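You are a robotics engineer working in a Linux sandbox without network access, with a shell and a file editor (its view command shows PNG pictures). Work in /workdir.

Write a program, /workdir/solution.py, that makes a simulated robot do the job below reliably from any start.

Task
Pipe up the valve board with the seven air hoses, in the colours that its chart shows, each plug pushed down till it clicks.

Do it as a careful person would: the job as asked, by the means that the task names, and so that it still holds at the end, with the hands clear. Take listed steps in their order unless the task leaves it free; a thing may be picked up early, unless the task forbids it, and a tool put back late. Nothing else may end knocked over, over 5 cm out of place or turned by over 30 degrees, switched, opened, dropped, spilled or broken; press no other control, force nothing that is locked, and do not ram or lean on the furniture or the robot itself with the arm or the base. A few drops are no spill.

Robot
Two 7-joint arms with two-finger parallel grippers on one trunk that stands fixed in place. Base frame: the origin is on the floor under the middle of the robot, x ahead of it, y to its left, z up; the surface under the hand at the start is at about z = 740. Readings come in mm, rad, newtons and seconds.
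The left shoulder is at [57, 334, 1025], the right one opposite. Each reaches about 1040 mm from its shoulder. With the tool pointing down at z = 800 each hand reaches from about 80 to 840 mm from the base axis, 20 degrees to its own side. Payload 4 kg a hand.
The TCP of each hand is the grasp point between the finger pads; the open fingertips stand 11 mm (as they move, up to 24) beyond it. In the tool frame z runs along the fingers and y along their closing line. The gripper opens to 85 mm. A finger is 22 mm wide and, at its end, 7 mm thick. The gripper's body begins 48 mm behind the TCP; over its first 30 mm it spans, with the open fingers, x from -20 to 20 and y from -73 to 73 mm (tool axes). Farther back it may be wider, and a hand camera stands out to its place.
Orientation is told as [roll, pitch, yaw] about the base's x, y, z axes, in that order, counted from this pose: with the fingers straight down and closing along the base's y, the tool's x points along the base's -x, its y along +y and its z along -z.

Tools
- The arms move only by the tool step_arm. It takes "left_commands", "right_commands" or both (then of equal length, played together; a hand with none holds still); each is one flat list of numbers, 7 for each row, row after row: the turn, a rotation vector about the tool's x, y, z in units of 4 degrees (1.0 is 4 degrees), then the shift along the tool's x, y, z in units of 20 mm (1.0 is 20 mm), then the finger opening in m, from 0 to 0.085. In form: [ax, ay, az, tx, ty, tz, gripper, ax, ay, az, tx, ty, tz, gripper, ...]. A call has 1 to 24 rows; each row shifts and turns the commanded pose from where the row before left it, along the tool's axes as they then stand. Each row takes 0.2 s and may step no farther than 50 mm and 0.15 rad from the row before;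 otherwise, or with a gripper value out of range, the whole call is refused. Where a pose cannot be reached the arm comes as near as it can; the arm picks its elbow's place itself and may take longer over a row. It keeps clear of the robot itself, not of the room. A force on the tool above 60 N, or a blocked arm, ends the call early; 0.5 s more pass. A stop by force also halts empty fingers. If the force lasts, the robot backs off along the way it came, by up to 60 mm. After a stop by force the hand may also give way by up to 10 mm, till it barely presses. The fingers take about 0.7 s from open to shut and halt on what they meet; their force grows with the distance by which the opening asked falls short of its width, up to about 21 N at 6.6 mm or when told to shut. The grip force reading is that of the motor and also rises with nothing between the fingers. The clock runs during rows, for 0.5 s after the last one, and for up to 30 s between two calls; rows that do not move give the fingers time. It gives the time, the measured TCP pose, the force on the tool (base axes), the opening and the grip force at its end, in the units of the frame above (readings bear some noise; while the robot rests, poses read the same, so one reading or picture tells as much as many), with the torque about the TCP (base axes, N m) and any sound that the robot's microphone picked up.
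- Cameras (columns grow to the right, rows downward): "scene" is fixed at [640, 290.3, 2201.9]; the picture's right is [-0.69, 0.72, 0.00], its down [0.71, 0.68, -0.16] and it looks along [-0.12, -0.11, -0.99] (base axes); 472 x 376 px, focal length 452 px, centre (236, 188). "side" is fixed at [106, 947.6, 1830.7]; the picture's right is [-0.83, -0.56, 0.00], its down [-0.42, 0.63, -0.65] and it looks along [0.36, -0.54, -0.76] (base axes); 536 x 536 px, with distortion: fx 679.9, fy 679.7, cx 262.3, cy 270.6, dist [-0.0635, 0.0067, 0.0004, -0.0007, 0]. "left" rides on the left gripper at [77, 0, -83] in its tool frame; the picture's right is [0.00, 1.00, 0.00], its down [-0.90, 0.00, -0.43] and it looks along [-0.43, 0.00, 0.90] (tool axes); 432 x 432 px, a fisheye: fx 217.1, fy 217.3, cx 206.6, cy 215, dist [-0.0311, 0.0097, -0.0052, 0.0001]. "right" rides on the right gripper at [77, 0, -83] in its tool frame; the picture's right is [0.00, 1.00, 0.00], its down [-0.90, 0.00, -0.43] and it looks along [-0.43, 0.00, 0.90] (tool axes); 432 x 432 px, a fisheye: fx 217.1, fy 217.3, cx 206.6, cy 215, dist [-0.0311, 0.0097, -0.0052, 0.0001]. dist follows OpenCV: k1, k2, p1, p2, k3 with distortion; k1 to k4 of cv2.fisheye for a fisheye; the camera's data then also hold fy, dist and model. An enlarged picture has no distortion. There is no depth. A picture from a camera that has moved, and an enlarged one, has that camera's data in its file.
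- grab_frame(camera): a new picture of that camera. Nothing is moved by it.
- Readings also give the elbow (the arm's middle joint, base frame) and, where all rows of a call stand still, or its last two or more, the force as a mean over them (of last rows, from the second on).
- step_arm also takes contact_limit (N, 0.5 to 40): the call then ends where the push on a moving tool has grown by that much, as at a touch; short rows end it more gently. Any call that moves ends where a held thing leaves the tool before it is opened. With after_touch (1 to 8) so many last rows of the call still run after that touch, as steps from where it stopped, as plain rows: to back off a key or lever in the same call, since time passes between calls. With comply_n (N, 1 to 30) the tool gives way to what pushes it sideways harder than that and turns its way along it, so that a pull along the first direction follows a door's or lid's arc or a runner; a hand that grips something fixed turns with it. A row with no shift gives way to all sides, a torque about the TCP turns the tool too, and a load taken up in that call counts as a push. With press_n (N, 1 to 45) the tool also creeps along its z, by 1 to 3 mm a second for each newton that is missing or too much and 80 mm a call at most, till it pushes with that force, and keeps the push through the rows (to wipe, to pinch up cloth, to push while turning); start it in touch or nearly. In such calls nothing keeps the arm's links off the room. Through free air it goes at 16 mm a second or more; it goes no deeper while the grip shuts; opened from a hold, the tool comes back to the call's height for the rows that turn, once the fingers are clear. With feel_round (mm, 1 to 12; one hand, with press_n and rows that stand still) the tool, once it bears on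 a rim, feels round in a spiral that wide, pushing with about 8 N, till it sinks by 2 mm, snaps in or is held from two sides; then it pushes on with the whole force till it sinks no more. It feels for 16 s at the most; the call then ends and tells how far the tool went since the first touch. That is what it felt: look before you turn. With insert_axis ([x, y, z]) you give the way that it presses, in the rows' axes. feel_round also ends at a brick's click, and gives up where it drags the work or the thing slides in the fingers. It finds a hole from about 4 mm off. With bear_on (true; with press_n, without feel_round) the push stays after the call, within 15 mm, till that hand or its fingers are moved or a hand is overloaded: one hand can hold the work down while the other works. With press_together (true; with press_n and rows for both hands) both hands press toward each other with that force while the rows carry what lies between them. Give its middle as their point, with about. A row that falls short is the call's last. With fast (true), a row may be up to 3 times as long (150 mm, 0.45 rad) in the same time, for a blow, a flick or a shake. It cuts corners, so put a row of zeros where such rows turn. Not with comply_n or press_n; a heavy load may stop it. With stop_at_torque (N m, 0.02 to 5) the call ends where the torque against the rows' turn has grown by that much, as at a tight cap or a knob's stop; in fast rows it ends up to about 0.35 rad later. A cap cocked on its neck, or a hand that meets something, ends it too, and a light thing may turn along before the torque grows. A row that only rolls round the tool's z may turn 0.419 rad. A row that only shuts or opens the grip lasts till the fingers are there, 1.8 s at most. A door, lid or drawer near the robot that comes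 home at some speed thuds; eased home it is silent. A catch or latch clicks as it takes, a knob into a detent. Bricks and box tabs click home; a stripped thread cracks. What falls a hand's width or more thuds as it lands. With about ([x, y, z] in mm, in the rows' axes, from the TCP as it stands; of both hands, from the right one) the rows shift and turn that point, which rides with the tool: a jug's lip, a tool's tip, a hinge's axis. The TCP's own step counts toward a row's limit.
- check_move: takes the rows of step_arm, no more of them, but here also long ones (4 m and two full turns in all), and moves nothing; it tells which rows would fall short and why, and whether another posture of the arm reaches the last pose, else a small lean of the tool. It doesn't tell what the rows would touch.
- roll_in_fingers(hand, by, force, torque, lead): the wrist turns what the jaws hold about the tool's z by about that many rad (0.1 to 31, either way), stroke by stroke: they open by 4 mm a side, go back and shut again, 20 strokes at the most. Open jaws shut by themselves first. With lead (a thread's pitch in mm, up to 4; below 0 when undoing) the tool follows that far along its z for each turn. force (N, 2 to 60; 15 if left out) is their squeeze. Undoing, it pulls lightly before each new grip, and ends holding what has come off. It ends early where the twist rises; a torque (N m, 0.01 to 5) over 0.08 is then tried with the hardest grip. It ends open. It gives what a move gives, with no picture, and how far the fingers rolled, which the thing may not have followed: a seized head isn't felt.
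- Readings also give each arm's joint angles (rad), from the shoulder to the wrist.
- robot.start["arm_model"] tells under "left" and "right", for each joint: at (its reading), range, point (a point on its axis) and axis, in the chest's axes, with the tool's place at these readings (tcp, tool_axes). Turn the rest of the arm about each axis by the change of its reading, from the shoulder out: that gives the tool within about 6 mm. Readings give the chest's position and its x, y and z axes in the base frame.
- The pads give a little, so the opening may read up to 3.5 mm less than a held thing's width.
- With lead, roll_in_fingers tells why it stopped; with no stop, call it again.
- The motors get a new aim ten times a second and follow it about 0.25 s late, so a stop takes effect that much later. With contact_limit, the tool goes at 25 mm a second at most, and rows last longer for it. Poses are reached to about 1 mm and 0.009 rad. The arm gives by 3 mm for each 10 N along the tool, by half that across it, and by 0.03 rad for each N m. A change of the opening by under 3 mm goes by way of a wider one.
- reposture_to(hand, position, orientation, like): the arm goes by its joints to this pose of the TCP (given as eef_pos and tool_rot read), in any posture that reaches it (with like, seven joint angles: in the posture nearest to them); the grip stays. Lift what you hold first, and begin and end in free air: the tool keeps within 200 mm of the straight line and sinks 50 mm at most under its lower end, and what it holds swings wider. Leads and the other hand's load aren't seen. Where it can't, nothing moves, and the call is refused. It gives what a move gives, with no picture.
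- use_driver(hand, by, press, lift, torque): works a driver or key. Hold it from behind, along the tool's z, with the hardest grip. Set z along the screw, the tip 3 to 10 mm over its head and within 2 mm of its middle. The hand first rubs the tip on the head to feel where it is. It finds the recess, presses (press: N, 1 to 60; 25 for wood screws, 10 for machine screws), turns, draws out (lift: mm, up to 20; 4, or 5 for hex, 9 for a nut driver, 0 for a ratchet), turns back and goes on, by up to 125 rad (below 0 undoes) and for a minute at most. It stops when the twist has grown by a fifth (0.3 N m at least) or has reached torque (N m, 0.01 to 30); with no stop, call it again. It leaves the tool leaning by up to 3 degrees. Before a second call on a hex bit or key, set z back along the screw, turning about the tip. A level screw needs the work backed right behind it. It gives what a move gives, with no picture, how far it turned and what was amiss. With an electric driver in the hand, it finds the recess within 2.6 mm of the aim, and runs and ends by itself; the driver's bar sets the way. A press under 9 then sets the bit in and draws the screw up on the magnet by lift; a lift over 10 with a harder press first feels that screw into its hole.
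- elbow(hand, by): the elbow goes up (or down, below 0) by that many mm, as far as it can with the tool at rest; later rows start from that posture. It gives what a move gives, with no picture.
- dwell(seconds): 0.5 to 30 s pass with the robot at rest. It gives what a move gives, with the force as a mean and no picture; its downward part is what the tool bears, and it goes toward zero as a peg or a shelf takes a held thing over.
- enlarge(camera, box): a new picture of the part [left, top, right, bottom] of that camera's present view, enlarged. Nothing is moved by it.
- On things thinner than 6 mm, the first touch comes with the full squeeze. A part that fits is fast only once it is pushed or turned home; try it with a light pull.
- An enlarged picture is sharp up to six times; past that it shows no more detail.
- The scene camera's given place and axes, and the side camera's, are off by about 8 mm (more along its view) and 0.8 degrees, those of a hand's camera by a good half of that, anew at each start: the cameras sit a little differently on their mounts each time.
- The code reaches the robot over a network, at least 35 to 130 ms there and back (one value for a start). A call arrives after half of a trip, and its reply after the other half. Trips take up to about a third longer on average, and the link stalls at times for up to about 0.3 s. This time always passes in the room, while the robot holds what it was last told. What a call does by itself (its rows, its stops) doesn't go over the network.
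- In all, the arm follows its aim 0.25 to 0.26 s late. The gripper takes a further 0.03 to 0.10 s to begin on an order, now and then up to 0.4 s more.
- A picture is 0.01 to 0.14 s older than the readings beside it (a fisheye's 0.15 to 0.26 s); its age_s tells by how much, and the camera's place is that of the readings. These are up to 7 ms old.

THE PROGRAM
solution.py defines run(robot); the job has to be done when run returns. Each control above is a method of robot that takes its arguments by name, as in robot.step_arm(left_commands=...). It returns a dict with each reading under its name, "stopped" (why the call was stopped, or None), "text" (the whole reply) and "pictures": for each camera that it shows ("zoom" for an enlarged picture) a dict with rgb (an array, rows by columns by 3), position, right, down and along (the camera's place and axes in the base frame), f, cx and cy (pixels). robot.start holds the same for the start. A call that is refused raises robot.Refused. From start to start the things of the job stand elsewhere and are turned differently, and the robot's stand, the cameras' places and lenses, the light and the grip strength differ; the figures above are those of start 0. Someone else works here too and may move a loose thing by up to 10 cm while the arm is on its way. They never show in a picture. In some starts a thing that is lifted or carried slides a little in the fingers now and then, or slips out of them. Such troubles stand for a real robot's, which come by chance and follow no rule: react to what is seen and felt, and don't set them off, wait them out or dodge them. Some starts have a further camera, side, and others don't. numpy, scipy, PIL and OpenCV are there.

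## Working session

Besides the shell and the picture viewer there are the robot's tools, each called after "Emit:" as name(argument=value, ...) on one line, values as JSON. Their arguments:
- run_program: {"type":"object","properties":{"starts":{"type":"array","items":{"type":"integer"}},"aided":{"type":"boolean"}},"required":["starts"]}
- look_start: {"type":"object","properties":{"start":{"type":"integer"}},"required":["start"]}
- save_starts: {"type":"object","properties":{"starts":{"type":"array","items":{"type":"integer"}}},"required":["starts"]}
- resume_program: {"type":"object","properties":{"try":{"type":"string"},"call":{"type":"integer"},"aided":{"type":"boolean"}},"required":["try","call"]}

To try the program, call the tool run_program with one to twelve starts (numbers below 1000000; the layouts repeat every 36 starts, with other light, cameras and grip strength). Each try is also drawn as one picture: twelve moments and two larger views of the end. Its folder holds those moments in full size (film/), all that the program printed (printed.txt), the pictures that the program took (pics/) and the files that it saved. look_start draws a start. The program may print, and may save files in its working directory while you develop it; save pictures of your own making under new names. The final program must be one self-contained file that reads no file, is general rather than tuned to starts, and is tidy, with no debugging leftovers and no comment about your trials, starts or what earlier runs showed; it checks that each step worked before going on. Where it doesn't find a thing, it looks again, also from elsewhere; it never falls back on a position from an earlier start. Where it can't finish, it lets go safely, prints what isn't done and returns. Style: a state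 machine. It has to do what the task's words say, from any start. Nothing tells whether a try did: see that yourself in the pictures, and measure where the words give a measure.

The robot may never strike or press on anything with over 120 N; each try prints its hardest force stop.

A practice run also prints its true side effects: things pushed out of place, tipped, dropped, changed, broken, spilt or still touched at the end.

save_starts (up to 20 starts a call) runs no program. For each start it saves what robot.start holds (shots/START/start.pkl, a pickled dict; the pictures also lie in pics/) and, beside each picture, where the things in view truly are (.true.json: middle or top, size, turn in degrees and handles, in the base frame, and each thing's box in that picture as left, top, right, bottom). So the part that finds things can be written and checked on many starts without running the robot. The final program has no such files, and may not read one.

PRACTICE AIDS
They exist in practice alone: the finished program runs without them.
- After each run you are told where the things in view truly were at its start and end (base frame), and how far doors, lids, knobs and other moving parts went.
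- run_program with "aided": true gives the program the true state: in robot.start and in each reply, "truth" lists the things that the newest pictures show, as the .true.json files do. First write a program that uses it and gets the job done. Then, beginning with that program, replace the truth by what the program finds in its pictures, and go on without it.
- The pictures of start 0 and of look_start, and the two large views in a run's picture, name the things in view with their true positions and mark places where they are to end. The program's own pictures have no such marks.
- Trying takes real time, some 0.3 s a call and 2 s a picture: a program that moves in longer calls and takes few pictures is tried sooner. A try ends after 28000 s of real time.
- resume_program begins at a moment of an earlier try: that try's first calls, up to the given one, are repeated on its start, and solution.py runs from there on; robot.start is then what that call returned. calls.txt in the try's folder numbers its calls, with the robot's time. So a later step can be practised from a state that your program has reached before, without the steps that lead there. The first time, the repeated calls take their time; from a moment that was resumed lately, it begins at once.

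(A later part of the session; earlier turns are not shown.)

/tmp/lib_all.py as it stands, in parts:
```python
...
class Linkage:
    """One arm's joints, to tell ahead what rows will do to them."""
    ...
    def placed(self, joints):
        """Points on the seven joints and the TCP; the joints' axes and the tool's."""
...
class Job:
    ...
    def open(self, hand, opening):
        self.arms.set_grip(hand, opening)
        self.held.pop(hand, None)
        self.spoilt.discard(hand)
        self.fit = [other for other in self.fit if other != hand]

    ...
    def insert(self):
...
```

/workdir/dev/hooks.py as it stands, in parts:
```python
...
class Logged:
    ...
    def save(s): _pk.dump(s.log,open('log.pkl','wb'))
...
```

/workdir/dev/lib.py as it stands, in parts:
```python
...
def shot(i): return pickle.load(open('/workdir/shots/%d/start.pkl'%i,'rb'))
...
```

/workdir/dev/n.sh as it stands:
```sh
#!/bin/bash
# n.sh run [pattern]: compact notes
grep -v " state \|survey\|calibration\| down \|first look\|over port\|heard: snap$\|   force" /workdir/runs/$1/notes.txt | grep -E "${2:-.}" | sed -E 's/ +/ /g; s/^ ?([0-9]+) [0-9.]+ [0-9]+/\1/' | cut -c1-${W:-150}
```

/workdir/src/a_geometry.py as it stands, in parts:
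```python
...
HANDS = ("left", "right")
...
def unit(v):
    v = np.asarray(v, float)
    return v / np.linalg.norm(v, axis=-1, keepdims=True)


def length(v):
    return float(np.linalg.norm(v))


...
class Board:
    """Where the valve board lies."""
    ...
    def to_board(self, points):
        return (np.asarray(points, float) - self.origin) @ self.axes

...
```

```bash
cd /workdir && for s in 2 13 5; do echo "== $s"; dev/n.sh 024_start$s | tail -n 42; done; ls runs/024_start2 runs/024_start2/film
```

```text
== 2
157 expected <white [ 604.4 -230.1 751.6] az-180 dip90 s0.00>
157 elbow right [ 18.7 22.7 36.7 110. 197.3]
159 taker sees <white [ 573.9 -207.7 752.5] az102 dip85 s0.69> | T-e [ 0.9 -0.3 0. ] tilt 6/5
164 taker sees <white [ 573.9 -207.7 752.4] az102 dip85 s0.04> | T-e [0.9 7.6 0.1] tilt 9/5
164 taker sees <white [ 574. -199.2 753. ] az108 dip83 s0.64> | T-e [ 0.6 -0.5 -0.4] tilt 9/7
167 in hand right <white [ 1.5 0. 37.5] az0 dip-61 sl29 s0.00> | T-e [ 0.3 0. -0.1] tilt 8/5
172 in hand left <white [ 5.5 -0. 34.4] az0 dip-53 sl37 s0.00> | T-e [-0.6 0.4 0.8] tilt 14/0
173 in hand right <white [ 1.5 0. 37.5] az0 dip-61 sl29 s0.00> | T-e [ 0.6 0.5 -1. ] tilt 2/0
176 entered RAM BACK [-0.3 0.9 11.3] [-0.5 0.2 1.7] True
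177 entered 2B [ 0.1 -0.1 7.6] [1. 0.7 3.4] False
178 pushed RAM BACK [-0.7 0.3 8.7] [-0.1 -0.3 0.3]
179 TROUBLE the plug did not click into RAM BACK
185 in hand left <white [ 5.5 -0. 34.4] az0 dip-53 sl37 s0.00> | T-e [-3.9 0.2 -2.6] tilt 22/0
186 in hand right <white [ 1.5 0. 37.5] az0 dip-61 sl29 s0.00> | T-e [ 0.3 -0.3 -1.1] tilt 2/1
189 entered RAM BACK [-0. 0.8 5.6] [-0.3 0.2 2.4] False
192 entered 2B [-0.1 -0.4 7.7] [-0.2 0.8 -0.7] True
193 pushed RAM BACK [-3.5 2.2 -9.3] [-1.1 -0.4 9. ]
194 TROUBLE the plug did not click into RAM BACK
200 in hand left <white [ 5.5 -0. 34.4] az0 dip-53 sl37 s0.00> | T-e [-4.6 -0.3 -6.6] tilt 61/0
201 in hand right <white [ 1.5 0. 37.5] az0 dip-61 sl29 s0.00> | T-e [ 1.2 0.2 -0.5] tilt 2/0
204 entered RAM BACK [-0.6 -0.5 3.4] [ 0.3 -0.9 -0.7] False
207 entered 2B [0.1 0.3 7.3] [-0.2 0.7 0.2] True
208 pushed RAM BACK [-2.6 1. -9.4] [ 0.2 0. 12. ]
209 TROUBLE the plug did not click into RAM BACK
215 in hand left <white [ 5.5 -0. 34.4] az0 dip-53 sl37 s0.00> | T-e [-4.4 0.1 -6.1] tilt 61/0
216 in hand right <white [ 1.5 0. 37.5] az0 dip-61 sl29 s0.00> | T-e [ 0.3 0.2 -1. ] tilt 1/0
219 entered RAM BACK [0.1 1.3 3.5] [0.2 0.2 0.6] False
222 entered 2B [0.2 0.4 9.1] [ 0.7 -0.5 -0.7] True
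223 pushed RAM BACK [-2.4 2.4 -9.2] [ 0.3 -1.4 9.2]
224 TROUBLE the plug did not click into RAM BACK
230 in hand left <white [ 5.5 -0. 34.4] az0 dip-53 sl37 s0.00> | T-e [-4.8 -0.1 -6.9] tilt 61/0
231 in hand right <white [ 1.5 0. 37.5] az0 dip-61 sl29 s0.00> | T-e [ 0.2 0. -1.7] tilt 1/0
233 entered RAM BACK [-0.6 0.4 3.4] [ 0.1 0.1 -0.3] False
235 entered 2B [0.5 0.2 8. ] [-1. -0.3 3.5] False
236 pushed RAM BACK [-3.3 1. -9.5] [-0.5 0.6 13. ]
237 TROUBLE the plug did not click into RAM BACK
243 in hand left <white [ 5.5 -0. 34.4] az0 dip-53 sl37 s0.00> | T-e [-4.4 0.3 -6.7] tilt 61/0
244 in hand right <white [ 1.5 0. 37.5] az0 dip-61 sl29 s0.00> | T-e [ 0.6 0.3 -1.5] tilt 1/0
247 entered RAM BACK [0.2 0. 2.9] [ 0.2 0.5 -0.3] False
249 entered 2B [0.5 0.3 7.5] [0. 0.6 0.7] True
250 pushed RAM BACK [-2.4 1.1 -9.6] [-0.3 0.6 11.7]
251 TROUBLE the plug did not click into RAM BACK
== 13
43 in hand right <blue [ 7.2 -0. 34.3] az0 dip-52 sl38 s0.00> | T-e [-0.5 -0.2 -1.4] tilt 5/6
43 hang right [ 432.5 308.3 1070. 0. -38.1 45. ] 275.0
50 expected <blue [474.6 350.4 751. ] az-180 dip90 s0.00>
52 taker sees <blue [513.4 364.8 744. ] az91 dip37 s0.34> | T-e [ 4.5 -15.6 -3.9] tilt 90/53
54 taker sees <blue [517. 349.9 744.1] az-25 dip75 s0.42> | T-e [ 12.6 -14.1 -9.2] tilt 90/15
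56 taker sees <blue [527.8 324. 732.5] az-87 dip73 s0.20> | T-e [-0.6 9.7 2.5] tilt 90/17
58 taker sees <blue [525.4 327.6 733.3] az-108 dip73 s0.17> | T-e [0.6 6.3 1.6] tilt 90/17
58 TROUBLE no plug is seen to stand under the hose
59 hang right [ 392.5 263.4 1070. 0. -38.1 45. ] 275.0
65 expected <blue [434.5 305.4 751. ] az-180 dip90 s0.00>
67 taker sees <blue [435.8 254.8 751.3] az-38 dip81 s0.62> | T-e [-0.4 0.1 1.3] tilt 10/9
72 taker sees <blue [435.8 254.5 751.2] az-37 dip81 s0.10> | T-e [-6.4 4.4 1.5] tilt 11/9
72 taker sees <blue [429.4 255.2 750.9] az-67 dip84 s0.83> | T-e [-0.9 3.6 1.7] tilt 11/6
75 in hand left <blue [10. -0. 32.3] az-0 dip-60 sl30 s0.00> | T-e [ 2.5 -0.2 -2.9] tilt 11/9
75 Traceback (most recent call last):
 File "solution.py", line 1451, in run
 else: Job(robot).run()
 ~~~~~~~~~~~~~~^^
 File "solution.py", line 1012, in run
 File "solution.py", line 1313, in bring_to_ports
 self.carry(160, **ways)
 ~~~~~~~~~~^^^^^^^^^^^^^
 File "solution.py", line 1033, in carry
 self.follow(speed, then, **{hand: [self.arms.drawn_in(hand, q) for q in way] for hand, way in ways.items()})
 ~~~~~~~~~~~^^^^^^^^^^^^^^^^^^^^^^^^^^^^^^^^^^^^^^^^^^^^^^^^^^^^^^^^^^^^^^^^^^^^^^^^^^^^^^^^^^^^^^^^^^^^^^^^^
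 File "solution.py", line 1029, in follow
 self.arms.go(speed, **ways)
 ~~~~~~~~~~~~^^^^^^^^^^^^^^^
 File "solution.py", line 668, in go
 if not self.move(speed, options, **ways):
 ~~~~~~~~~^^^^^^^^^^^^^^^^^^^^^^^^
 File "solution.py", line 656, in move
 self.reading = self.robot.step_arm(**self.commands(part), **(options or {}))
 ~~~~~~~~~~~~~~~~~~~^^^^^^^^^^^^^^^^^^^^^^^^^^^^^^^^^^^^^^^^^^
 File "solution.py", line 1402, in f
 r=getattr(s._r,name)(**k); s.log.append((name,k,r)); s.clock=r.get('clock',s.clock); s.truth=r.get('truth',s.truth)
 ~~~~~~~~~~~~^^
Refused: row 8 steps farther than a row can; nothing moved
== 5
17 way 0 <blue [603.1 278.3 746.5] az-90 dip0 s0.76> left 0
21 second look <blue [604.8 280. 743.6] az-87 dip-3 s0.94> | T-e [-1.3 -0.5 2.9] tilt 90/93
27 hang left [ 506.5 240.4 1145.7 0. 55. 99.9] 10.0
28 >> heard: thud
28 STOP stopped in row 11 (left hand): the held thing left the tool; the commanded pose is now the measured one
28 TROUBLE a hand was stopped on its way: stopped in row 11 (left hand): the held thing left the tool; the commanded pose is now the measured one
31 way 1 <blue [615.1 280.1 746.5] az-50 dip0 s0.67> left 0
35 second look <blue [615.1 280. 745.7] az-51 dip-1 s0.73> | T-e [-0.8 0.1 1.5] tilt 90/91
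41 hang left [ 506.8 238.8 1146.8 0. 55. 99.9] 10.0
47 expected <blue [503.8 255.9 750.4] az-180 dip90 s0.00>
49 taker sees <blue [530.6 254.1 751.4] az-33 dip74 s0.94> | T-e [ 2. -0.8 0.6] tilt 17/16
54 taker sees <blue [529.2 253.4 752.6] az-31 dip73 s0.33> | T-e [ 5.7 -1.2 0.3] tilt 12/17
54 taker sees <blue [535.1 253.5 750.2] az-50 dip81 s0.82> | T-e [-1.9 -1. 2.4] tilt 12/9
57 in hand right <blue [ 5. -0. 36.7] az0 dip-55 sl35 s0.00> | T-e [ 0.5 -0.4 -2.8] tilt 14/12
57 hang right [ 414. 220.9 1071. 0. -34.5 35. ] 275.0
64 expected <blue [463.8 255.8 750.4] az-180 dip90 s0.00>
66 taker sees <blue [479.6 281.6 737.6] az78 dip18 s0.45> | T-e [-0.4 -3.9 5.9] tilt 90/72
68 taker sees <blue [446.1 281.6 739. ] az81 dip14 s0.49> | T-e [-0.4 -3.6 4.2] tilt 90/76
70 taker sees <blue [447.2 242.6 750.9] az-41 dip86 s0.79> | T-e [ 0.4 -1.2 1.6] tilt 3/4
75 taker sees <blue [446.8 242.4 751.1] az-50 dip86 s0.47> | T-e [ 0.6 -0.9 1.4] tilt 3/4
75 taker sees <blue [446.3 238.9 749.5] az68 dip87 s0.86> | T-e [0.9 3.5 3. ] tilt 3/3
78 in hand left <blue [ 5.9 -0. 36.7] az-0 dip-55 sl35 s0.00> | T-e [ 1.2 -0.1 -3.5] tilt 4/4
83 in hand left <blue [ 5.9 -0. 36.7] az-0 dip-55 sl35 s0.00> | T-e [ 1.4 0.1 -4.4] tilt 5/0
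84 in hand right <blue [ 5. -0. 36.7] az0 dip-55 sl35 s0.00> | T-e [ 0.5 0.1 -3.5] tilt 3/0
87 entered 2A [-0.1 0.8 10. ] [0.6 0.3 0.3] True
90 entered RAM OUT [ 0.7 -0.8 8.4] [ 0.3 -0.7 0.3] True
91 pushed 2A [0.4 0.6 9.9] [-0.2 0.6 1.6]
92 TROUBLE the plug did not click into 2A
98 in hand left <blue [ 5.9 -0. 36.7] az-0 dip-55 sl35 s0.00> | T-e [ 1.3 -0.4 -4.6] tilt 4/1
99 in hand right <blue [ 5. -0. 36.7] az0 dip-55 sl35 s0.00> | T-e [ 0. 0.2 -3.2] tilt 3/0
101 entered 2A [ 0.5 0.4 10. ] [1.6 0.6 0.3] True
104 entered RAM OUT [ 0.6 -0.6 6.7] [-1.4 -0.3 3.7] False
105 pushed 2A [1.2 0.7 9.8] [0.1 0.3 1.4]
106 TROUBLE the plug did not click into 2A
112 in hand left <blue [ 5.9 -0. 36.7] az-0 dip-55 sl35 s0.00> | T-e [ 1.6 0.4 -4.4] tilt 5/1
113 in hand right <blue [ 5. -0. 36.7] az0 dip-55 sl35 s0.00> | T-e [ 0.2 -0.1 -3.4] tilt 3/0
116 entered 2A [ 0.1 -0.3 9.9] [-0.2 0.5 0.6] True
119 entered RAM OUT [ 0.7 -0.7 6.3] [ 0.5 0.4 -1. ] True
120 pushed 2A [-0.9 -2.5 -1.6] heard: snap [ 1. -4.1 16.4]
122 pushed RAM OUT [ 0.7 -0.6 -1.5] heard: snap [ 3.8 -1.9 15.1]
126 STOP stopped in row 5 (left hand): the arm was blocked; the commanded pose is now the measured one
126 TROUBLE a hand was stopped on its way: stopped in row 5 (left hand): the arm was blocked; the commanded pose is now the measured one
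runs/024_start2:
calls.txt
film
film.png
log.pkl
notes.txt
pics
printed.txt
solution.py
states.pkl

runs/024_start2/film:
00_0s.png
01_23s.png
02_50s.png
03_72s.png
04_101s.png
05_123s.png
06_154s.png
07_182s.png
08_232s.png
09_276s.png
10_345s.png
11_391s.png
```

```bash
cd /workdir && cat dev/lib.py | head -60; python3 - <<'P'
import pickle,numpy as np
np.set_printoptions(precision=1,suppress=True,linewidth=200)
L=pickle.load(open('runs/024_start5/log.pkl','rb'))
for i in (86,87,90,91,101,105,116,120,122,125,126):
    n,k,r=L[i]
    print(i,n,{a:(len(b)//7 if 'commands' in a else b) for a,b in k.items()},'|',r['stopped'],'|',np.array(r['left_eef_pos']),np.degrees(r['left_tool_rot']),np.array(r['left_wrist_force']),np.array(r['left_joint angles']), np.array(r['left_elbow']))
print(L[91][2]['text'])
P
cat runs/024_start5/printed.txt | tail; cat runs/024_start5/notes.txt | grep line
```

```text
import glob,pickle,json,time
_src=''.join(open(f).read() for f in sorted(glob.glob('/workdir/src/[a-y]_*.py')))
open('/tmp/lib_all.py','w').write(_src)
exec(compile(_src,'/tmp/lib_all.py','exec'),globals())
def shot(i): return pickle.load(open('/workdir/shots/%d/start.pkl'%i,'rb'))
def tile(ims,n,name='/workdir/v/m.png'):
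    ims=list(ims)
    while len(ims)%n: ims.append(np.zeros_like(ims[0]))
    cv2.imwrite(name,np.vstack([np.hstack(ims[i:i+n]) for i in range(0,len(ims),n)])[...,::-1])
np.set_printoptions(linewidth=200,suppress=True,precision=2)
def views_of(path):
    log=pickle.load(open(path,'rb')); out=[]; last=log[0][2]
    for n,k,r in log:
        if 'left_eef_pos' in r: last=r
        if n in('grab_frame','enlarge') and k['camera'] in HANDS:
            v=View(list(r['pictures'].values())[0],last[k['camera']+'_eef_pos']); v.hand=k['camera']; v.truth=r.get('truth'); v.reading=last; out.append(v)
    return out
def draw(v,plugs,scale=1,im=None):
    im=cv2.resize(v.rgb,None,fx=scale,fy=scale,interpolation=cv2.INTER_CUBIC) if im is None else im
    for p in plugs:
        for u in v.project(body_outline(p,v.position)[0])*scale: cv2.circle(im,(int(u[0]),int(u[1])),1 if scale*v.f>500 else 0,(0,255,0),-1)
        u=v.project(p.at(12))*scale; cv2.circle(im,(int(u[0]),int(u[1])),2,(255,255,0),-1)
    return im
86 step_arm {'left_commands': 1} | None | [609.4  26.5 836.9] [  -0.3  -35.3 -109.5] [-0.2 -0.4 -0.3] [ 0.1  1.  -0.4  1.1 -0.3  1.1 -1.3] [ 421.9  318.7 1239.2]
87 step_arm {'left_commands': 1, 'contact_limit': 4} | stopped in row 1 (left hand): the force on the tool changed by as much as was asked; the commanded pose now lies on the row's line, as far along as the tool got | [609.8  27.3 830.7] [  -0.2  -35.3 -109.5] [0.6 0.3 0.3] [ 0.1  1.1 -0.4  1.1 -0.3  1.1 -1.3] [ 422.8  314.3 1235.4]
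90 step_arm {'right_commands': 1, 'contact_limit': 4} | stopped in row 1 (right hand): the force on the tool changed by as much as was asked; the commanded pose now lies on the row's line, as far along as the tool got | [609.8  27.1 830.7] [  -0.2  -35.3 -109.5] [-0.1  0.4  0.7] [ 0.1  1.1 -0.4  1.1 -0.3  1.1 -1.3] [ 422.8  314.3 1235.4]
91 step_arm {'left_commands': 1, 'contact_limit': 24} | stopped in row 1 (left hand): the force on the tool changed by as much as was asked; the commanded pose now lies on the row's line, as far along as the tool got | [610.3  27.4 830.5] [   0.2  -35.7 -110. ] [-0.2  0.6  1.6] [ 0.1  1.1 -0.4  1.1 -0.3  1.1 -1.3] [ 423.4  318.2 1235.9]
101 step_arm {'left_commands': 1, 'contact_limit': 4} | stopped in row 1 (left hand): the force on the tool changed by as much as was asked; the commanded pose now lies on the row's line, as far along as the tool got | [610.4  26.8 830.8] [   0.   -35.2 -109.9] [1.6 0.6 0.3] [ 0.1  1.  -0.3  1.1 -0.3  1.1 -1.3] [ 425.5  312.5 1236.3]
105 step_arm {'left_commands': 1, 'contact_limit': 24} | stopped in row 1 (left hand): the force on the tool changed by as much as was asked; the commanded pose now lies on the row's line, as far along as the tool got | [610.8  27.5 830.4] [   0.8  -35.7 -110.3] [0.1 0.3 1.4] [ 0.1  1.  -0.4  1.1 -0.4  1.1 -1.3] [ 426.   316.6 1237.9]
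116 step_arm {'left_commands': 1, 'contact_limit': 4} | stopped in row 1 (left hand): the force on the tool changed by as much as was asked; the commanded pose now lies on the row's line, as far along as the tool got | [609.9  26.1 830.7] [   0.   -35.1 -109.9] [-0.2  0.5  0.6] [ 0.1  1.  -0.3  1.1 -0.4  1.1 -1.3] [ 422.6  307.5 1238.1]
120 step_arm {'left_commands': 1, 'contact_limit': 24} | None | [608.5  24.7 818.9] [   1.4  -36.2 -110.6] [ 1.  -4.1 16.4] [ 0.1  1.1 -0.3  1.1 -0.4  1.1 -1.3] [ 425.2  315.  1233.9]
122 step_arm {'right_commands': 1, 'contact_limit': 24} | None | [609.3  24.1 819.1] [   0.4  -35.5 -110.1] [ 0.3 -4.6 -2.2] [ 0.1  1.1 -0.3  1.1 -0.4  1.1 -1.3] [ 424.8  308.3 1231.3]
125 step_arm {'right_commands': 1} | None | [609.3  24.1 819.2] [   0.3  -35.5 -110.1] [ 0.2 -0.1  0.4] [ 0.1  1.1 -0.3  1.1 -0.4  1.1 -1.3] [ 426.4  308.4 1229.7]
126 step_arm {'left_commands': 5, 'right_commands': 5} | stopped in row 5 (left hand): the arm was blocked; the commanded pose is now the measured one | [610.9  69.9 836.2] [  -3.9  -34.8 -108.7] [-2.7 -4.3 -6. ] [ 0.   1.1 -0.3  1.  -0.3  1.2 -1.3] [ 423.5  325.5 1234.8]
clock: 133.8
left_eef_pos: [610.3, 27.4, 830.5]
left_tool_rot: [0.004, -0.623, -1.92]
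left_wrist_force: [-0.2, 0.6, 1.6]
left_wrist_torque: [0.03, 0.01, 0.01]
left_opening: 12.1
left_gripper_force: 31.9
left_joint angles: [0.051, 1.052, -0.368, 1.098, -0.339, 1.11, -1.309]
left_elbow: [423.4, 318.2, 1235.9]
right_eef_pos: [487.5, 87.8, 840.2]
right_tool_rot: [-0.002, -0.604, 0.174]
right_wrist_force: [1.3, 0.4, 0.3]
right_wrist_torque: [0.0, -0.07, -0.04]
right_opening: 12.4
right_gripper_force: 31.6
right_joint angles: [0.993, 0.705, 0.007, 1.784, 1.133, 0.468, 1.337]
right_elbow: [213.5, -103.6, 1344.2]
left joints allow a turn about the tool's z of: [5.061, -1.92]
chest position: [0.0, 0.1, 1024.9]
chest axes: [[1.0, 0.0, 0.0], [0.0, 1.0, 0.0], [0.0, 0.0, 1.0]]
stopped in row 1 (left hand): the force on the tool changed by as much as was asked; the commanded pose now lies on the row's line, as far along as the tool got
Not plugged in: 2B, RAM BACK, 1B, SLIDE BACK, 3A, CLAMP OUT, 1A, SLIDE OUT, 3B, CLAMP BACK, P, AIR
 16  38.1   23 state next_line
 16  38.1   24 line {'left': '2A', 'right': 'RAM OUT'} {'left': np.float64(250.0), 'right': np.float64(10.0)}
```

View /workdir/runs/024_start5/film/11_173s.png

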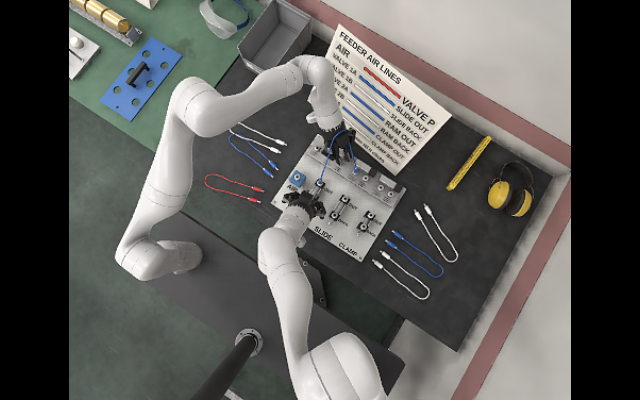

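```bash
cd /workdir && python3 - <<'P'
import sys; sys.path.insert(0,'dev')
from lib import *
import glob,json
for s in (5,2,13,0,1,3,4):
    fs=glob.glob('shots/%d/pics/*scene*.true.json'%s)
    T=json.load(open(fs[0]))
    if s==5: print(type(T), [t['name'] for t in (T if isinstance(T,list) else T['things'])])
    for t in (T if isinstance(T,list) else T['things']):
        if 'chart' in t['name'] or 'board' in t['name']: print(s,t)
P
python3 - <<'P'
from PIL import Image
im=Image.open('/workdir/runs/024_start5/film.png'); print(im.size)
w,h=im.size
im.crop((0,h-520,w,h)).save('/workdir/v/m.png')
P
```

```text
<class 'dict'> ['red air hose', 'red hose plug', 'red hose plug', 'blue air hose', 'blue hose plug', 'blue hose plug', 'blue air hose', 'blue hose plug', 'blue hose plug', 'blue air hose', 'blue hose plug', 'blue hose plug', 'white air hose', 'white hose plug', 'white hose plug', 'white air hose']
(1280, 1000)
```

View /workdir/v/m.png

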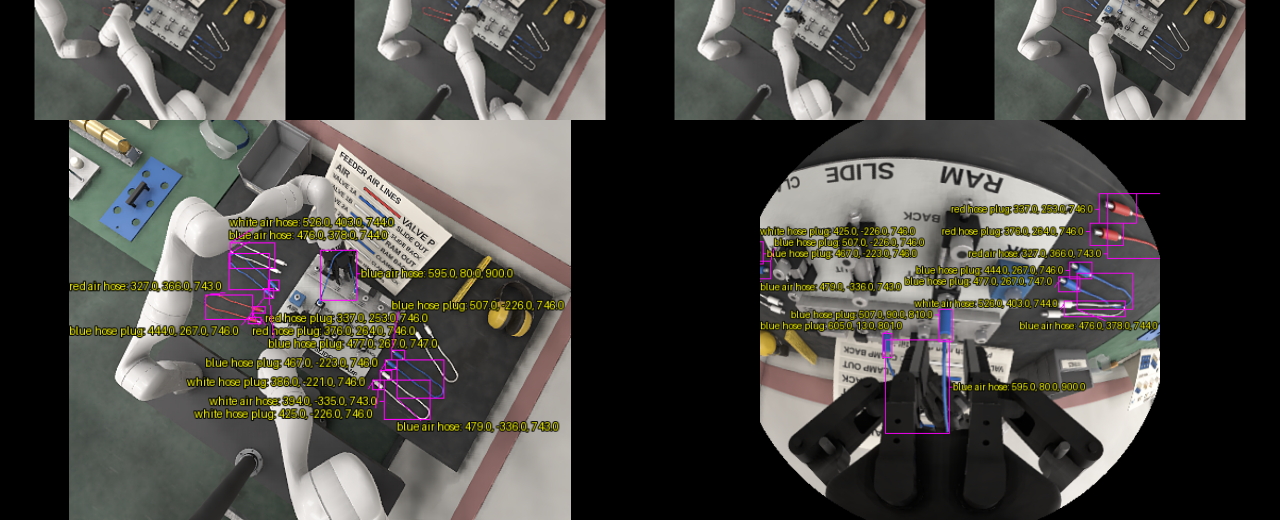

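```bash
cd /workdir && ls dev; python3 - <<'P'
import sys; sys.path.insert(0,'dev')
from lib import *
S=shot(5); print(S['pictures'].keys())
ims=[cv2.resize(S['pictures'][k]['rgb'],None,fx=1.5,fy=1.5) for k in S['pictures']]
H=max(i.shape[0] for i in ims)
ims=[np.vstack([i,np.zeros((H-i.shape[0],i.shape[1],3),np.uint8)]) for i in ims]
cv2.imwrite('v/m.png',np.hstack(ims)[...,::-1])
print([(k,v['rgb'].shape) for k,v in S['pictures'].items()])
P
```

```text
all.sh
an1.py
an2.py
an3.py
ba.pkl
base.py
base2.py
boards.pkl
common.py
e1.py
e2.py
e3.py
ed.py
fake.py
hooks.py
ik1.py
lib.py
mosaic.py
n.sh
obs.pkl
p1.py
p2.py
p3.py
p4.py
pics.py
show.py
t1.py
t2.py
t3.py
t4.py
t5.py
t6.py
x1.py
x2.py
dict_keys(['scene', 'right', 'left', 'side'])
[('scene', (376, 472, 3)), ('right', (432, 432, 3)), ('left', (432, 432, 3)), ('side', (536, 536, 3))]
```

View /workdir/v/m.png

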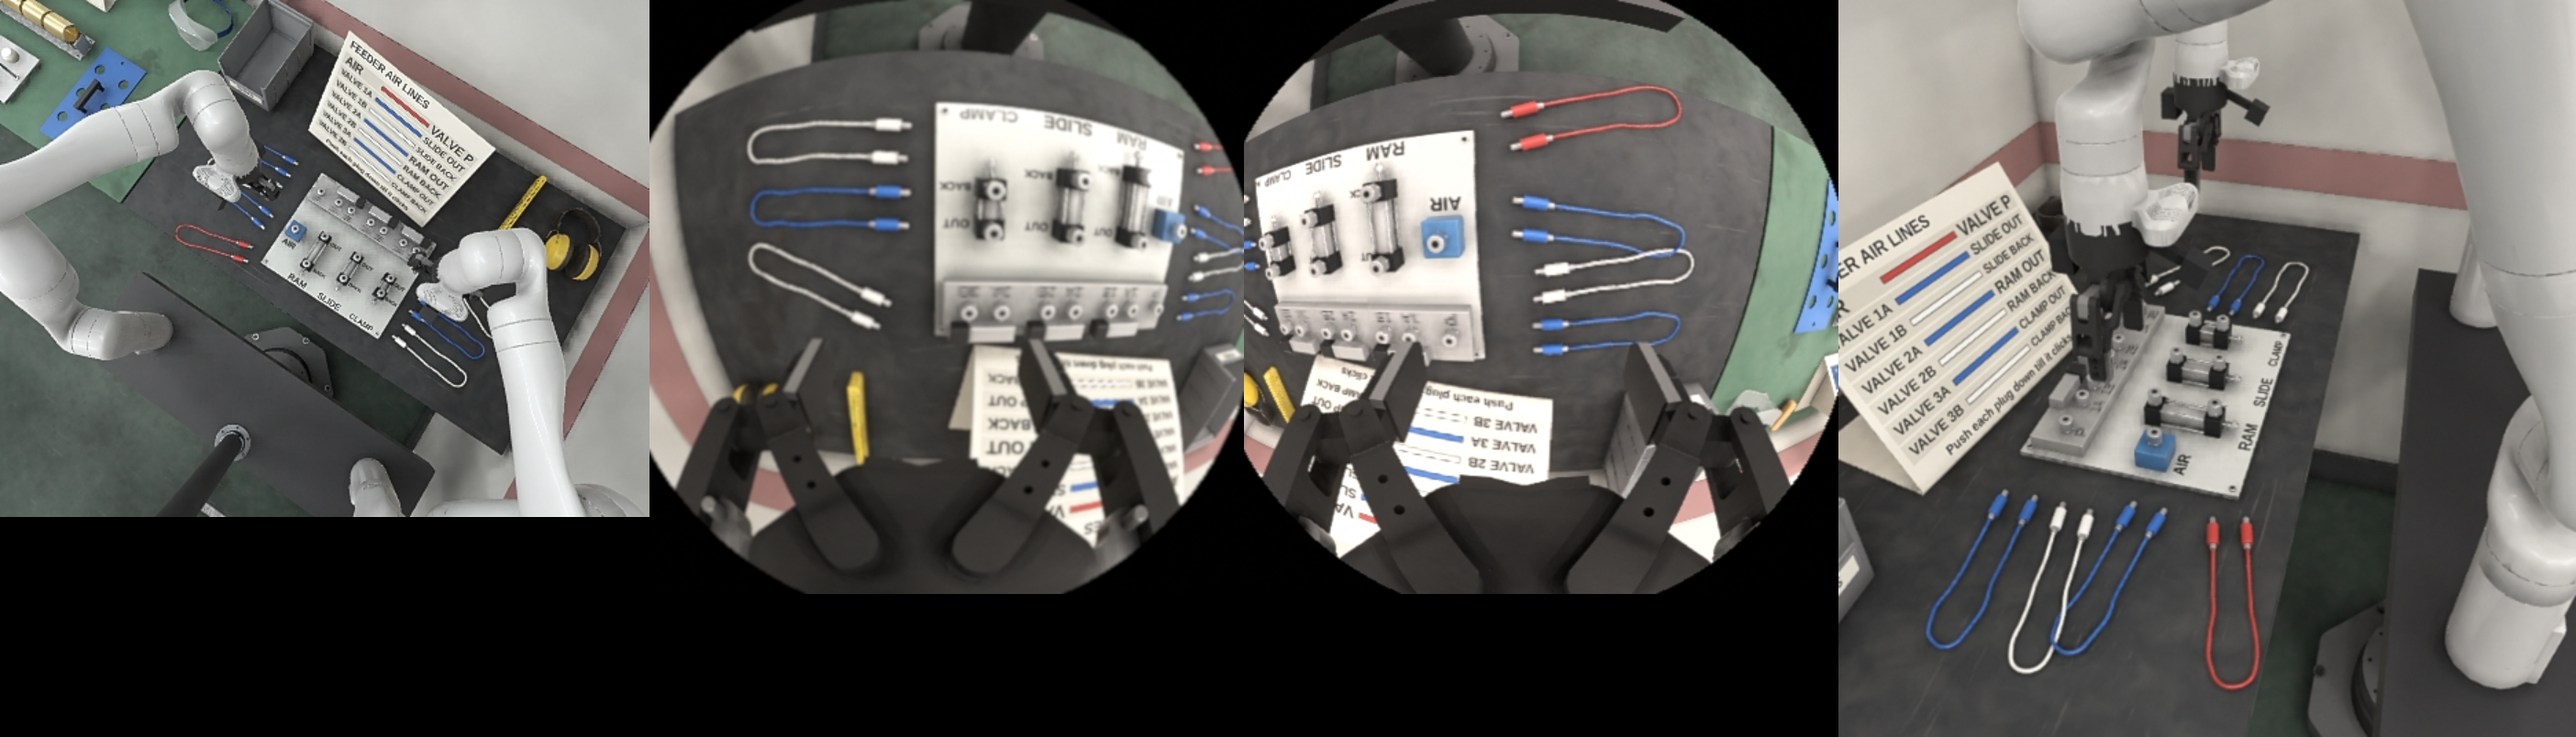

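```bash
cd /workdir && python3 - <<'P'
import sys; sys.path.insert(0,'dev')
from lib import *
S=shot(5); k=1.376
def ray(p,u,v):
    d=np.array([(u-p['cx'])/p['f'],(v-p['cy'])/p['f'],1]); 
    return np.array(p['position']),unit(np.column_stack([p['right'],p['down'],p['along']])@d)
sc,sd=S['pictures']['scene'],S['pictures']['side']
def tri(a,b):
    s=np.linalg.lstsq(np.c_[a[1],-b[1]],b[0]-a[0],rcond=None)[0]; return (a[0]+s[0]*a[1]+b[0]+s[1]*b[1])/2, length(a[0]+s[0]*a[1]-b[0]-s[1]*b[1])
B=pickle.load(open('dev/boards.pkl','rb')); print(type(B),B[5])
b=Board(*B[5][:3])
TR,e=tri(ray(sc,495/k,151/k),ray(sd,(1997-1838.4)/k,163/k)); print('TR',TR,e,b.to_board(TR))
BL,e=tri(ray(sc,309/k,133/k),ray(sd,(1925-1838.4)/k,495/k)); print('BL',BL,e,b.to_board(BL))
def onz(r,z): return r[0]+r[1]*(z-r[0][2])/r[1][2]
for n,(u,v),z in (('TL',(350,31),TR[2]),('TR',(495,151),TR[2]),('BL',(309,133),740),('BR',(427,228),740)): print(n,b.to_board(onz(ray(sc,u/k,v/k),z)))
L=pickle.load(open('runs/024_start5/log.pkl','rb'))
for i in (87,126):
    r=L[i][2]
    for h in HANDS:
        lk=Linkage(L[0][2],h); p,_=lk.placed(np.array(r[h+'_joint angles'])); print(i,h,b.to_board(p[3:]).round().tolist())
P
```

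```text
<class 'dict'> (np.float64(604.0), np.float64(12.0), np.float64(0.0))
TR [ 824.92 -123.33 1008.64] 2.9222512170470707 [ 220.92 -135.33 1008.64]
BL [732.45 307.1  757.53] 9.263815729891155 [128.45 295.1  757.53]
TL [ 282.35  278.39 1008.64]
TR [ 219.32 -135.72 1008.64]
BL [130.29 298.33 740.  ]
BR [  82.9  -126.04  740.  ]
87 left [[-180.0, 303.0, 1236.0], [-17.0, 222.0, 1135.0], [67.0, 183.0, 1083.0], [34.0, 92.0, 946.0], [6.0, 15.0, 830.0]]
87 right [[-388.0, -123.0, 1349.0], [-322.0, -10.0, 1186.0], [-286.0, 45.0, 1103.0], [-193.0, 62.0, 965.0], [-115.0, 76.0, 847.0]]
126 left [[-180.0, 313.0, 1235.0], [-6.0, 248.0, 1140.0], [83.0, 218.0, 1090.0], [42.0, 132.0, 953.0], [7.0, 58.0, 837.0]]
126 right [[-418.0, -154.0, 1380.0], [-371.0, -26.0, 1222.0], [-344.0, 38.0, 1142.0], [-250.0, 54.0, 1004.0], [-171.0, 68.0, 887.0]]
```

```bash
cd /workdir && cat dev/pics.py; ls runs/024_start5/pics | tail -n 12; python3 - <<'P'
from PIL import Image
im=Image.open('/workdir/runs/024_start5/film.png')
a=im.crop((860,700,1060,1000)).resize((600,900),Image.LANCZOS)
b=Image.open('/workdir/runs/024_start5/film/11_173s.png').crop((280,90,400,250)).resize((675,900),Image.LANCZOS)
c=Image.new('RGB',(1275,900)); c.paste(a,(0,0)); c.paste(b,(600,0)); c.save('/workdir/v/m.png')
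import pickle,numpy as np
np.set_printoptions(precision=1,suppress=True,linewidth=200)
L=pickle.load(open('runs/024_start5/log.pkl','rb'))
print(L[126][2]['text']); print(np.reshape(L[126][1]['left_commands'],(-1,7)))
P
```

```text
# pics.py size cols run:lo-hi ... : all pictures in those call ranges
import pickle,cv2,numpy as np,sys
size,c=int(sys.argv[1]),int(sys.argv[2]); ims=[]
for a in sys.argv[3:]:
    run,rs=a.split(':'); log=pickle.load(open('/workdir/runs/%s/log.pkl'%run,'rb'))
    for r in rs.split(','):
        lo,hi=(list(map(int,r.split('-')))*2)[:2]
        for n in range(lo,min(hi+1,len(log))):
            if log[n][2]['pictures']:
                im=cv2.resize(list(log[n][2]['pictures'].values())[0]['rgb'],(size,size),interpolation=cv2.INTER_AREA).copy(); cv2.putText(im,run[9:]+':'+str(n),(4,16),0,0.6,(255,255,0),2); ims.append(im)
c=min(c,len(ims))
while len(ims)%c: ims.append(np.zeros_like(ims[0]))
cv2.imwrite('/workdir/v/m.png',np.vstack([np.hstack(ims[i:i+c]) for i in range(0,len(ims),c)])[...,::-1])
111_zoom.json
111_zoom.png
118_zoom.json
118_zoom.png
119_zoom.json
119_zoom.png
127_zoom.json
127_zoom.png
134_zoom.json
134_zoom.png
135_zoom.json
135_zoom.png
clock: 173.3
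left_eef_pos: [610.9, 69.9, 836.2]
left_tool_rot: [-0.068, -0.607, -1.897]
left_wrist_force: [-2.7, -4.3, -6.0]
left_wrist_torque: [0.27, -0.06, -0.02]
left_opening: 24.5
left_gripper_force: 0.1
left_joint angles: [0.03, 1.052, -0.3, 1.042, -0.349, 1.244, -1.283]
left_elbow: [423.5, 325.5, 1234.8]
right_eef_pos: [433.5, 80.2, 887.8]
right_tool_rot: [-0.002, -0.605, 0.176]
right_wrist_force: [1.3, -0.9, 0.1]
right_wrist_torque: [-0.02, -0.02, 0.01]
right_opening: 24.3
right_gripper_force: 0.0
right_joint angles: [1.004, 0.569, -0.113, 1.866, 1.096, 0.602, 1.326]
right_elbow: [185.6, -141.3, 1384.0]
left joints allow a turn about the tool's z of: [5.061, -1.92]
right joints allow a turn about the tool's z of: [4.887, -1.745]
chest position: [0.1, 0.1, 1024.9]
chest axes: [[1.0, 0.0, -0.0001], [0.0, 1.0, 0.0001], [0.0001, -0.0001, 1.0]]
stops so far: 1
stopped in row 5 (left hand): the arm was blocked; the commanded pose is now the measured one
[[ 0.   0.   0.   0.   0.  -0.5  0. ]
 [ 0.   0.   0.   0.   0.  -1.   0. ]
 [ 0.   0.   0.   0.2 -0.  -1.   0. ]
 [ 0.   0.   0.   0.3 -0.  -1.   0. ]
 [ 0.   0.   0.   0.1  0.  -0.4  0. ]]
```

View /workdir/v/m.png

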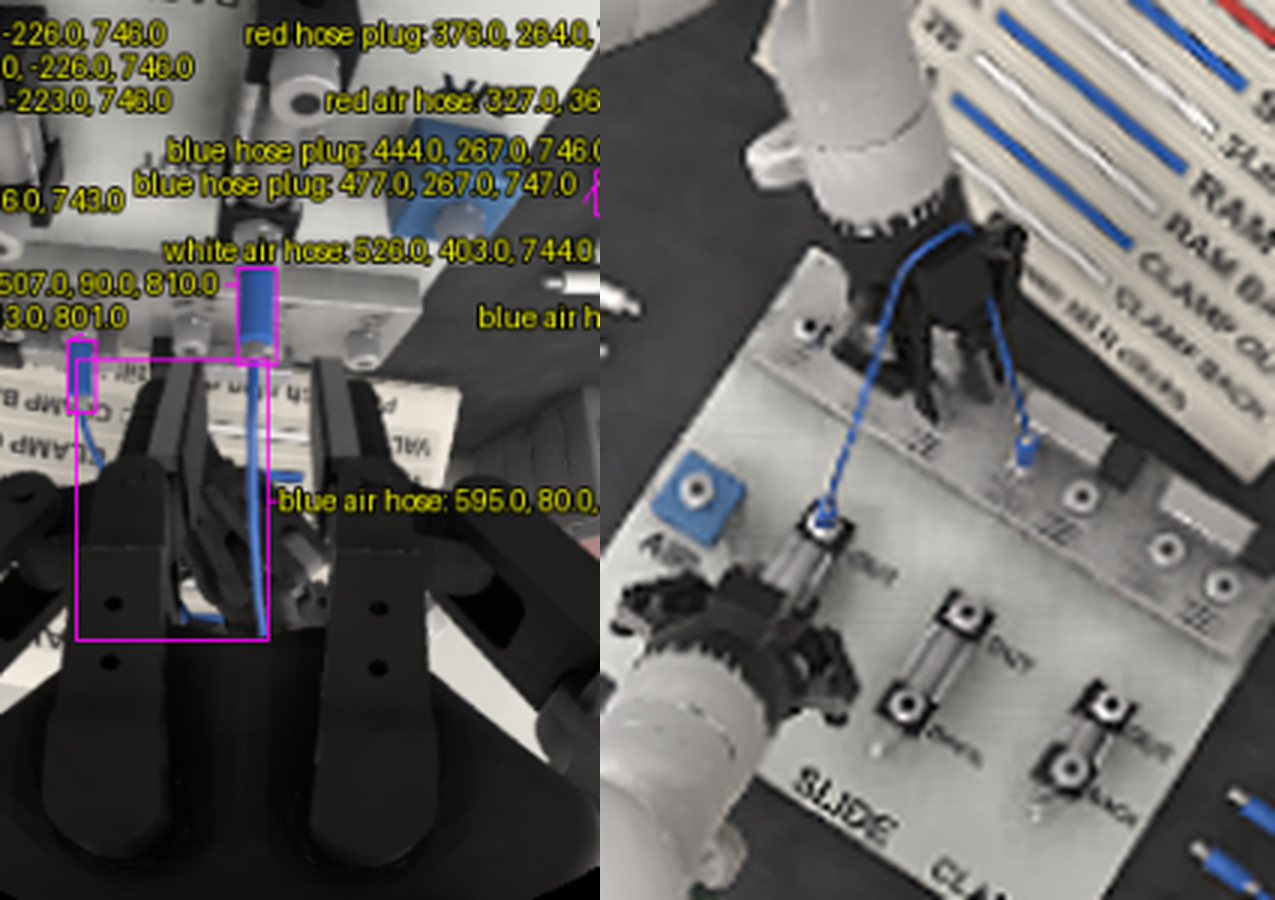

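```bash
cd /workdir && ls runs/024_start5/film; python3 - <<'P'
from PIL import Image
import glob
fs=sorted(glob.glob('/workdir/runs/024_start5/film/*'))[5:]
c=Image.new('RGB',(4*400,2*400))
for i,f in enumerate(fs):
    c.paste(Image.open(f).crop((200,70,420,290)).resize((400,400),Image.LANCZOS),(i%4*400,i//4*400))
c.save('/workdir/v/m.png')
P
grep " state " runs/024_start5/notes.txt | tail -n 22 | awk '{printf "%s:%s:%s ",$1,$2,$5}'
```

```text
00_0s.png
01_14s.png
02_29s.png
03_49s.png
04_60s.png
05_73s.png
06_88s.png
07_103s.png
08_117s.png
09_139s.png
10_157s.png
11_173s.png
29:53.3:find_plug 31:55.1:pick 41:65.5:decide 41:65.5:hang 43:73.0:take 57:91.8:decide 57:91.8:let_hang 61:100.6:take 78:118.3:decide 78:118.3:bring_to_ports 84:126.7:insert 92:133.8:recover 93:136.4:decide 93:136.4:bring_to_ports 99:143.1:insert 106:149.3:recover 107:152.0:decide 107:152.0:bring_to_ports 113:158.3:insert 123:168.5:release 126:173.3:recover 126:173.3:finish 
```

View /workdir/v/m.png

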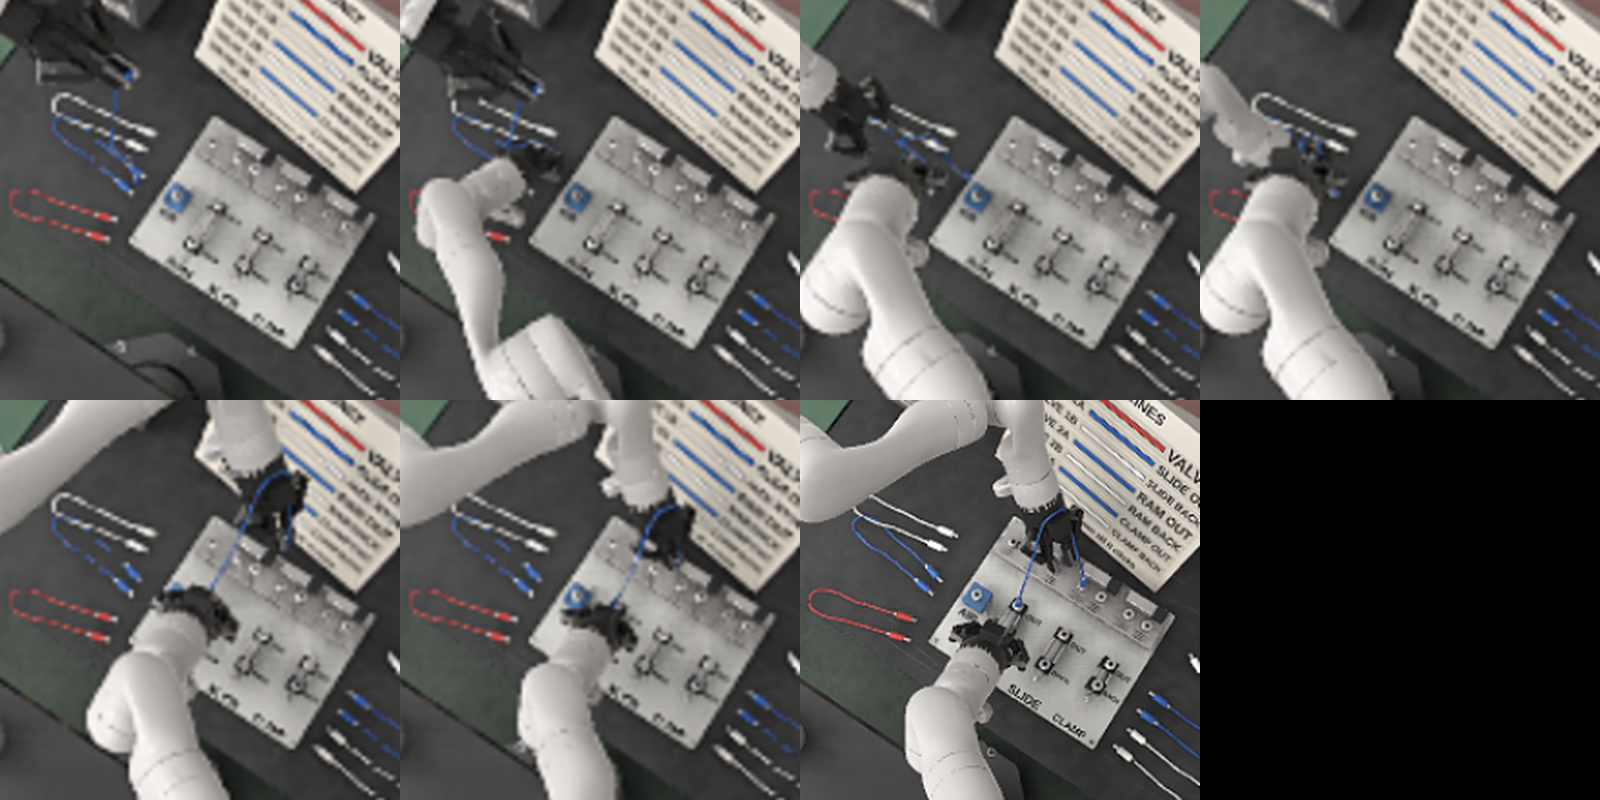

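```bash
cd /workdir && dev/n.sh 024_start2 | head -n 44 | cut -c1-130; python3 dev/pics.py 300 5 024_start2:139-150,159,164,167,172,173
```

```text
16 line {'left': '2A', 'right': 'RAM OUT'} {'left': np.float64(270.0), 'right': np.float64(10.0)}
17 way 0 <blue [550.9 286.8 746.5] az-90 dip0 s0.82> left 0
21 second look <blue [550.8 287.2 745.9] az-92 dip-2 s0.87> | T-e [-0.2 -0.6 0.5] tilt 90/92
27 hang left [ 527.8 288.6 1145.6 0. 55. 106.3] 10.0
33 expected <blue [523.1 304.7 751.6] az-180 dip90 s0.00>
35 taker sees <blue [530.4 264.4 750.8] az-90 dip66 s1.00> | T-e [-3.4 -1.1 1.7] tilt 22/24
40 taker sees <blue [530.1 264.4 751. ] az-91 dip66 s0.85> | T-e [-3.1 -1. 1.5] tilt 22/24
40 taker sees <blue [530.1 264.4 751. ] az-91 dip66 s0.85> | T-e [-3.1 -1. 1.5] tilt 22/24
43 in hand right <blue [ 8.9 -0. 33.9] az-0 dip-60 sl30 s0.00> | T-e [ 1.7 -0.3 -2.4] tilt 12/12
43 hang right [ 479.4 274.1 1072.9 0. -30.1 35. ] 295.0
50 expected <blue [523.1 304.7 751.6] az-180 dip90 s0.00>
52 taker sees <blue [570.5 188.6 744.9] az91 dip70 s0.28>
54 taker sees <blue [474.5 347.1 748.4] az91 dip76 s0.57> | T-e [-0.6 0.7 4.5] tilt 10/14
59 taker sees <blue [474.7 346.9 751.6] az94 dip79 s0.24> | T-e [-0.8 0.4 1.1] tilt 10/11
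59 taker sees <blue [474.9 346.9 751.3] az98 dip77 s1.00> | T-e [-1.2 0.5 1.5] tilt 10/13
62 in hand left <blue [ 7. 0. 30.8] az-0 dip-60 sl30 s0.00> | T-e [ 0.3 0.6 -1.6] tilt 11/13
62 elbow right [31.8 35.8 36.8 35.8 36.8]
62 elbow left [31.8 22.4 17.2 16.3 17.3 56.3 75.1]
69 in hand left <blue [ 7. 0. 30.8] az-0 dip-60 sl30 s0.00> | T-e [ 0.6 0.4 -1.1] tilt 2/0
70 in hand right <blue [ 8.9 -0. 33.9] az-0 dip-60 sl30 s0.00> | T-e [ 1.7 -0.2 -2.7] tilt 3/0
73 entered 2A [ 0.3 -0.6 6.8] [0.6 0.2 1. ] True
76 entered RAM OUT [1.5 0.4 7.1] [ 0.9 -0.1 3.3] False
77 pushed 2A [ 0.2 -0.7 -1.5] heard: snap [ 4.7 -3.9 15.6]
79 pushed RAM OUT [ 1.8 0.4 -1.7] heard: snap [ 3.8 2. 14.8]
88 line {'right': '2B', 'left': 'RAM BACK'} {'right': np.float64(-280.0), 'left': np.float64(20.0)}
89 way 0 <white [ 459.5 -173.7 746.5] az90 dip-0 s0.95> right 0
93 second look <white [ 462.2 -175.5 747. ] az87 dip-1 s0.92> | T-e [-0.7 -0. -0.9] tilt 90/91
99 hang right [ 525. -166.7 1146. 0. 55. -92.1] 20.0
99 elbow right [ 39.4 43.4 67. 43.4 209.9]
104 expected <white [ 524.3 -185.3 751.6] az-180 dip90 s0.00>
106 taker sees <white [ 543.2 -181.2 752.6] az86 dip79 s0.95> | T-e [-0.1 -0.7 0.1] tilt 11/11
110 taker sees <white [ 543.3 -181.3 752.8] az83 dip79 s0.06> | T-e [ 5. -0.6 -1.1] tilt 14/11
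110 taker sees <white [ 546.1 -181.5 751.9] az120 dip77 s0.78> | T-e [ 0.7 -0.3 -0.2] tilt 14/13
113 in hand left <white [ 5.5 -0. 34.4] az0 dip-53 sl37 s0.00> | T-e [ 0.1 0. -0.4] tilt 10/10
113 hang left [ 504.5 -180. 1070. 0. -36.6 -5. ] -305.0
113 elbow left [34.1 38.1 39.1 38.1 39.1]
113 elbow right [34.1 67.4 80.5 20.6 74.5]
119 elbow right [ 6.3 50.9 89.6 4. 108.2]
122 expected <white [ 564.3 -185.2 751.6] az-180 dip90 s0.00>
124 taker sees <white [ 611.9 -100. 744.4] az-136 dip45 s0.15>
126 taker sees <white [ 485.6 -128.5 754.4] az-89 dip64 s0.20>
128 taker sees <white [ 486.1 -131.2 755.3] az-88 dip57 s0.20>
130 taker sees <white [ 485.6 -129.9 755. ] az-89 dip63 s0.21>
130 TROUBLE no plug is seen to stand under the hose
```

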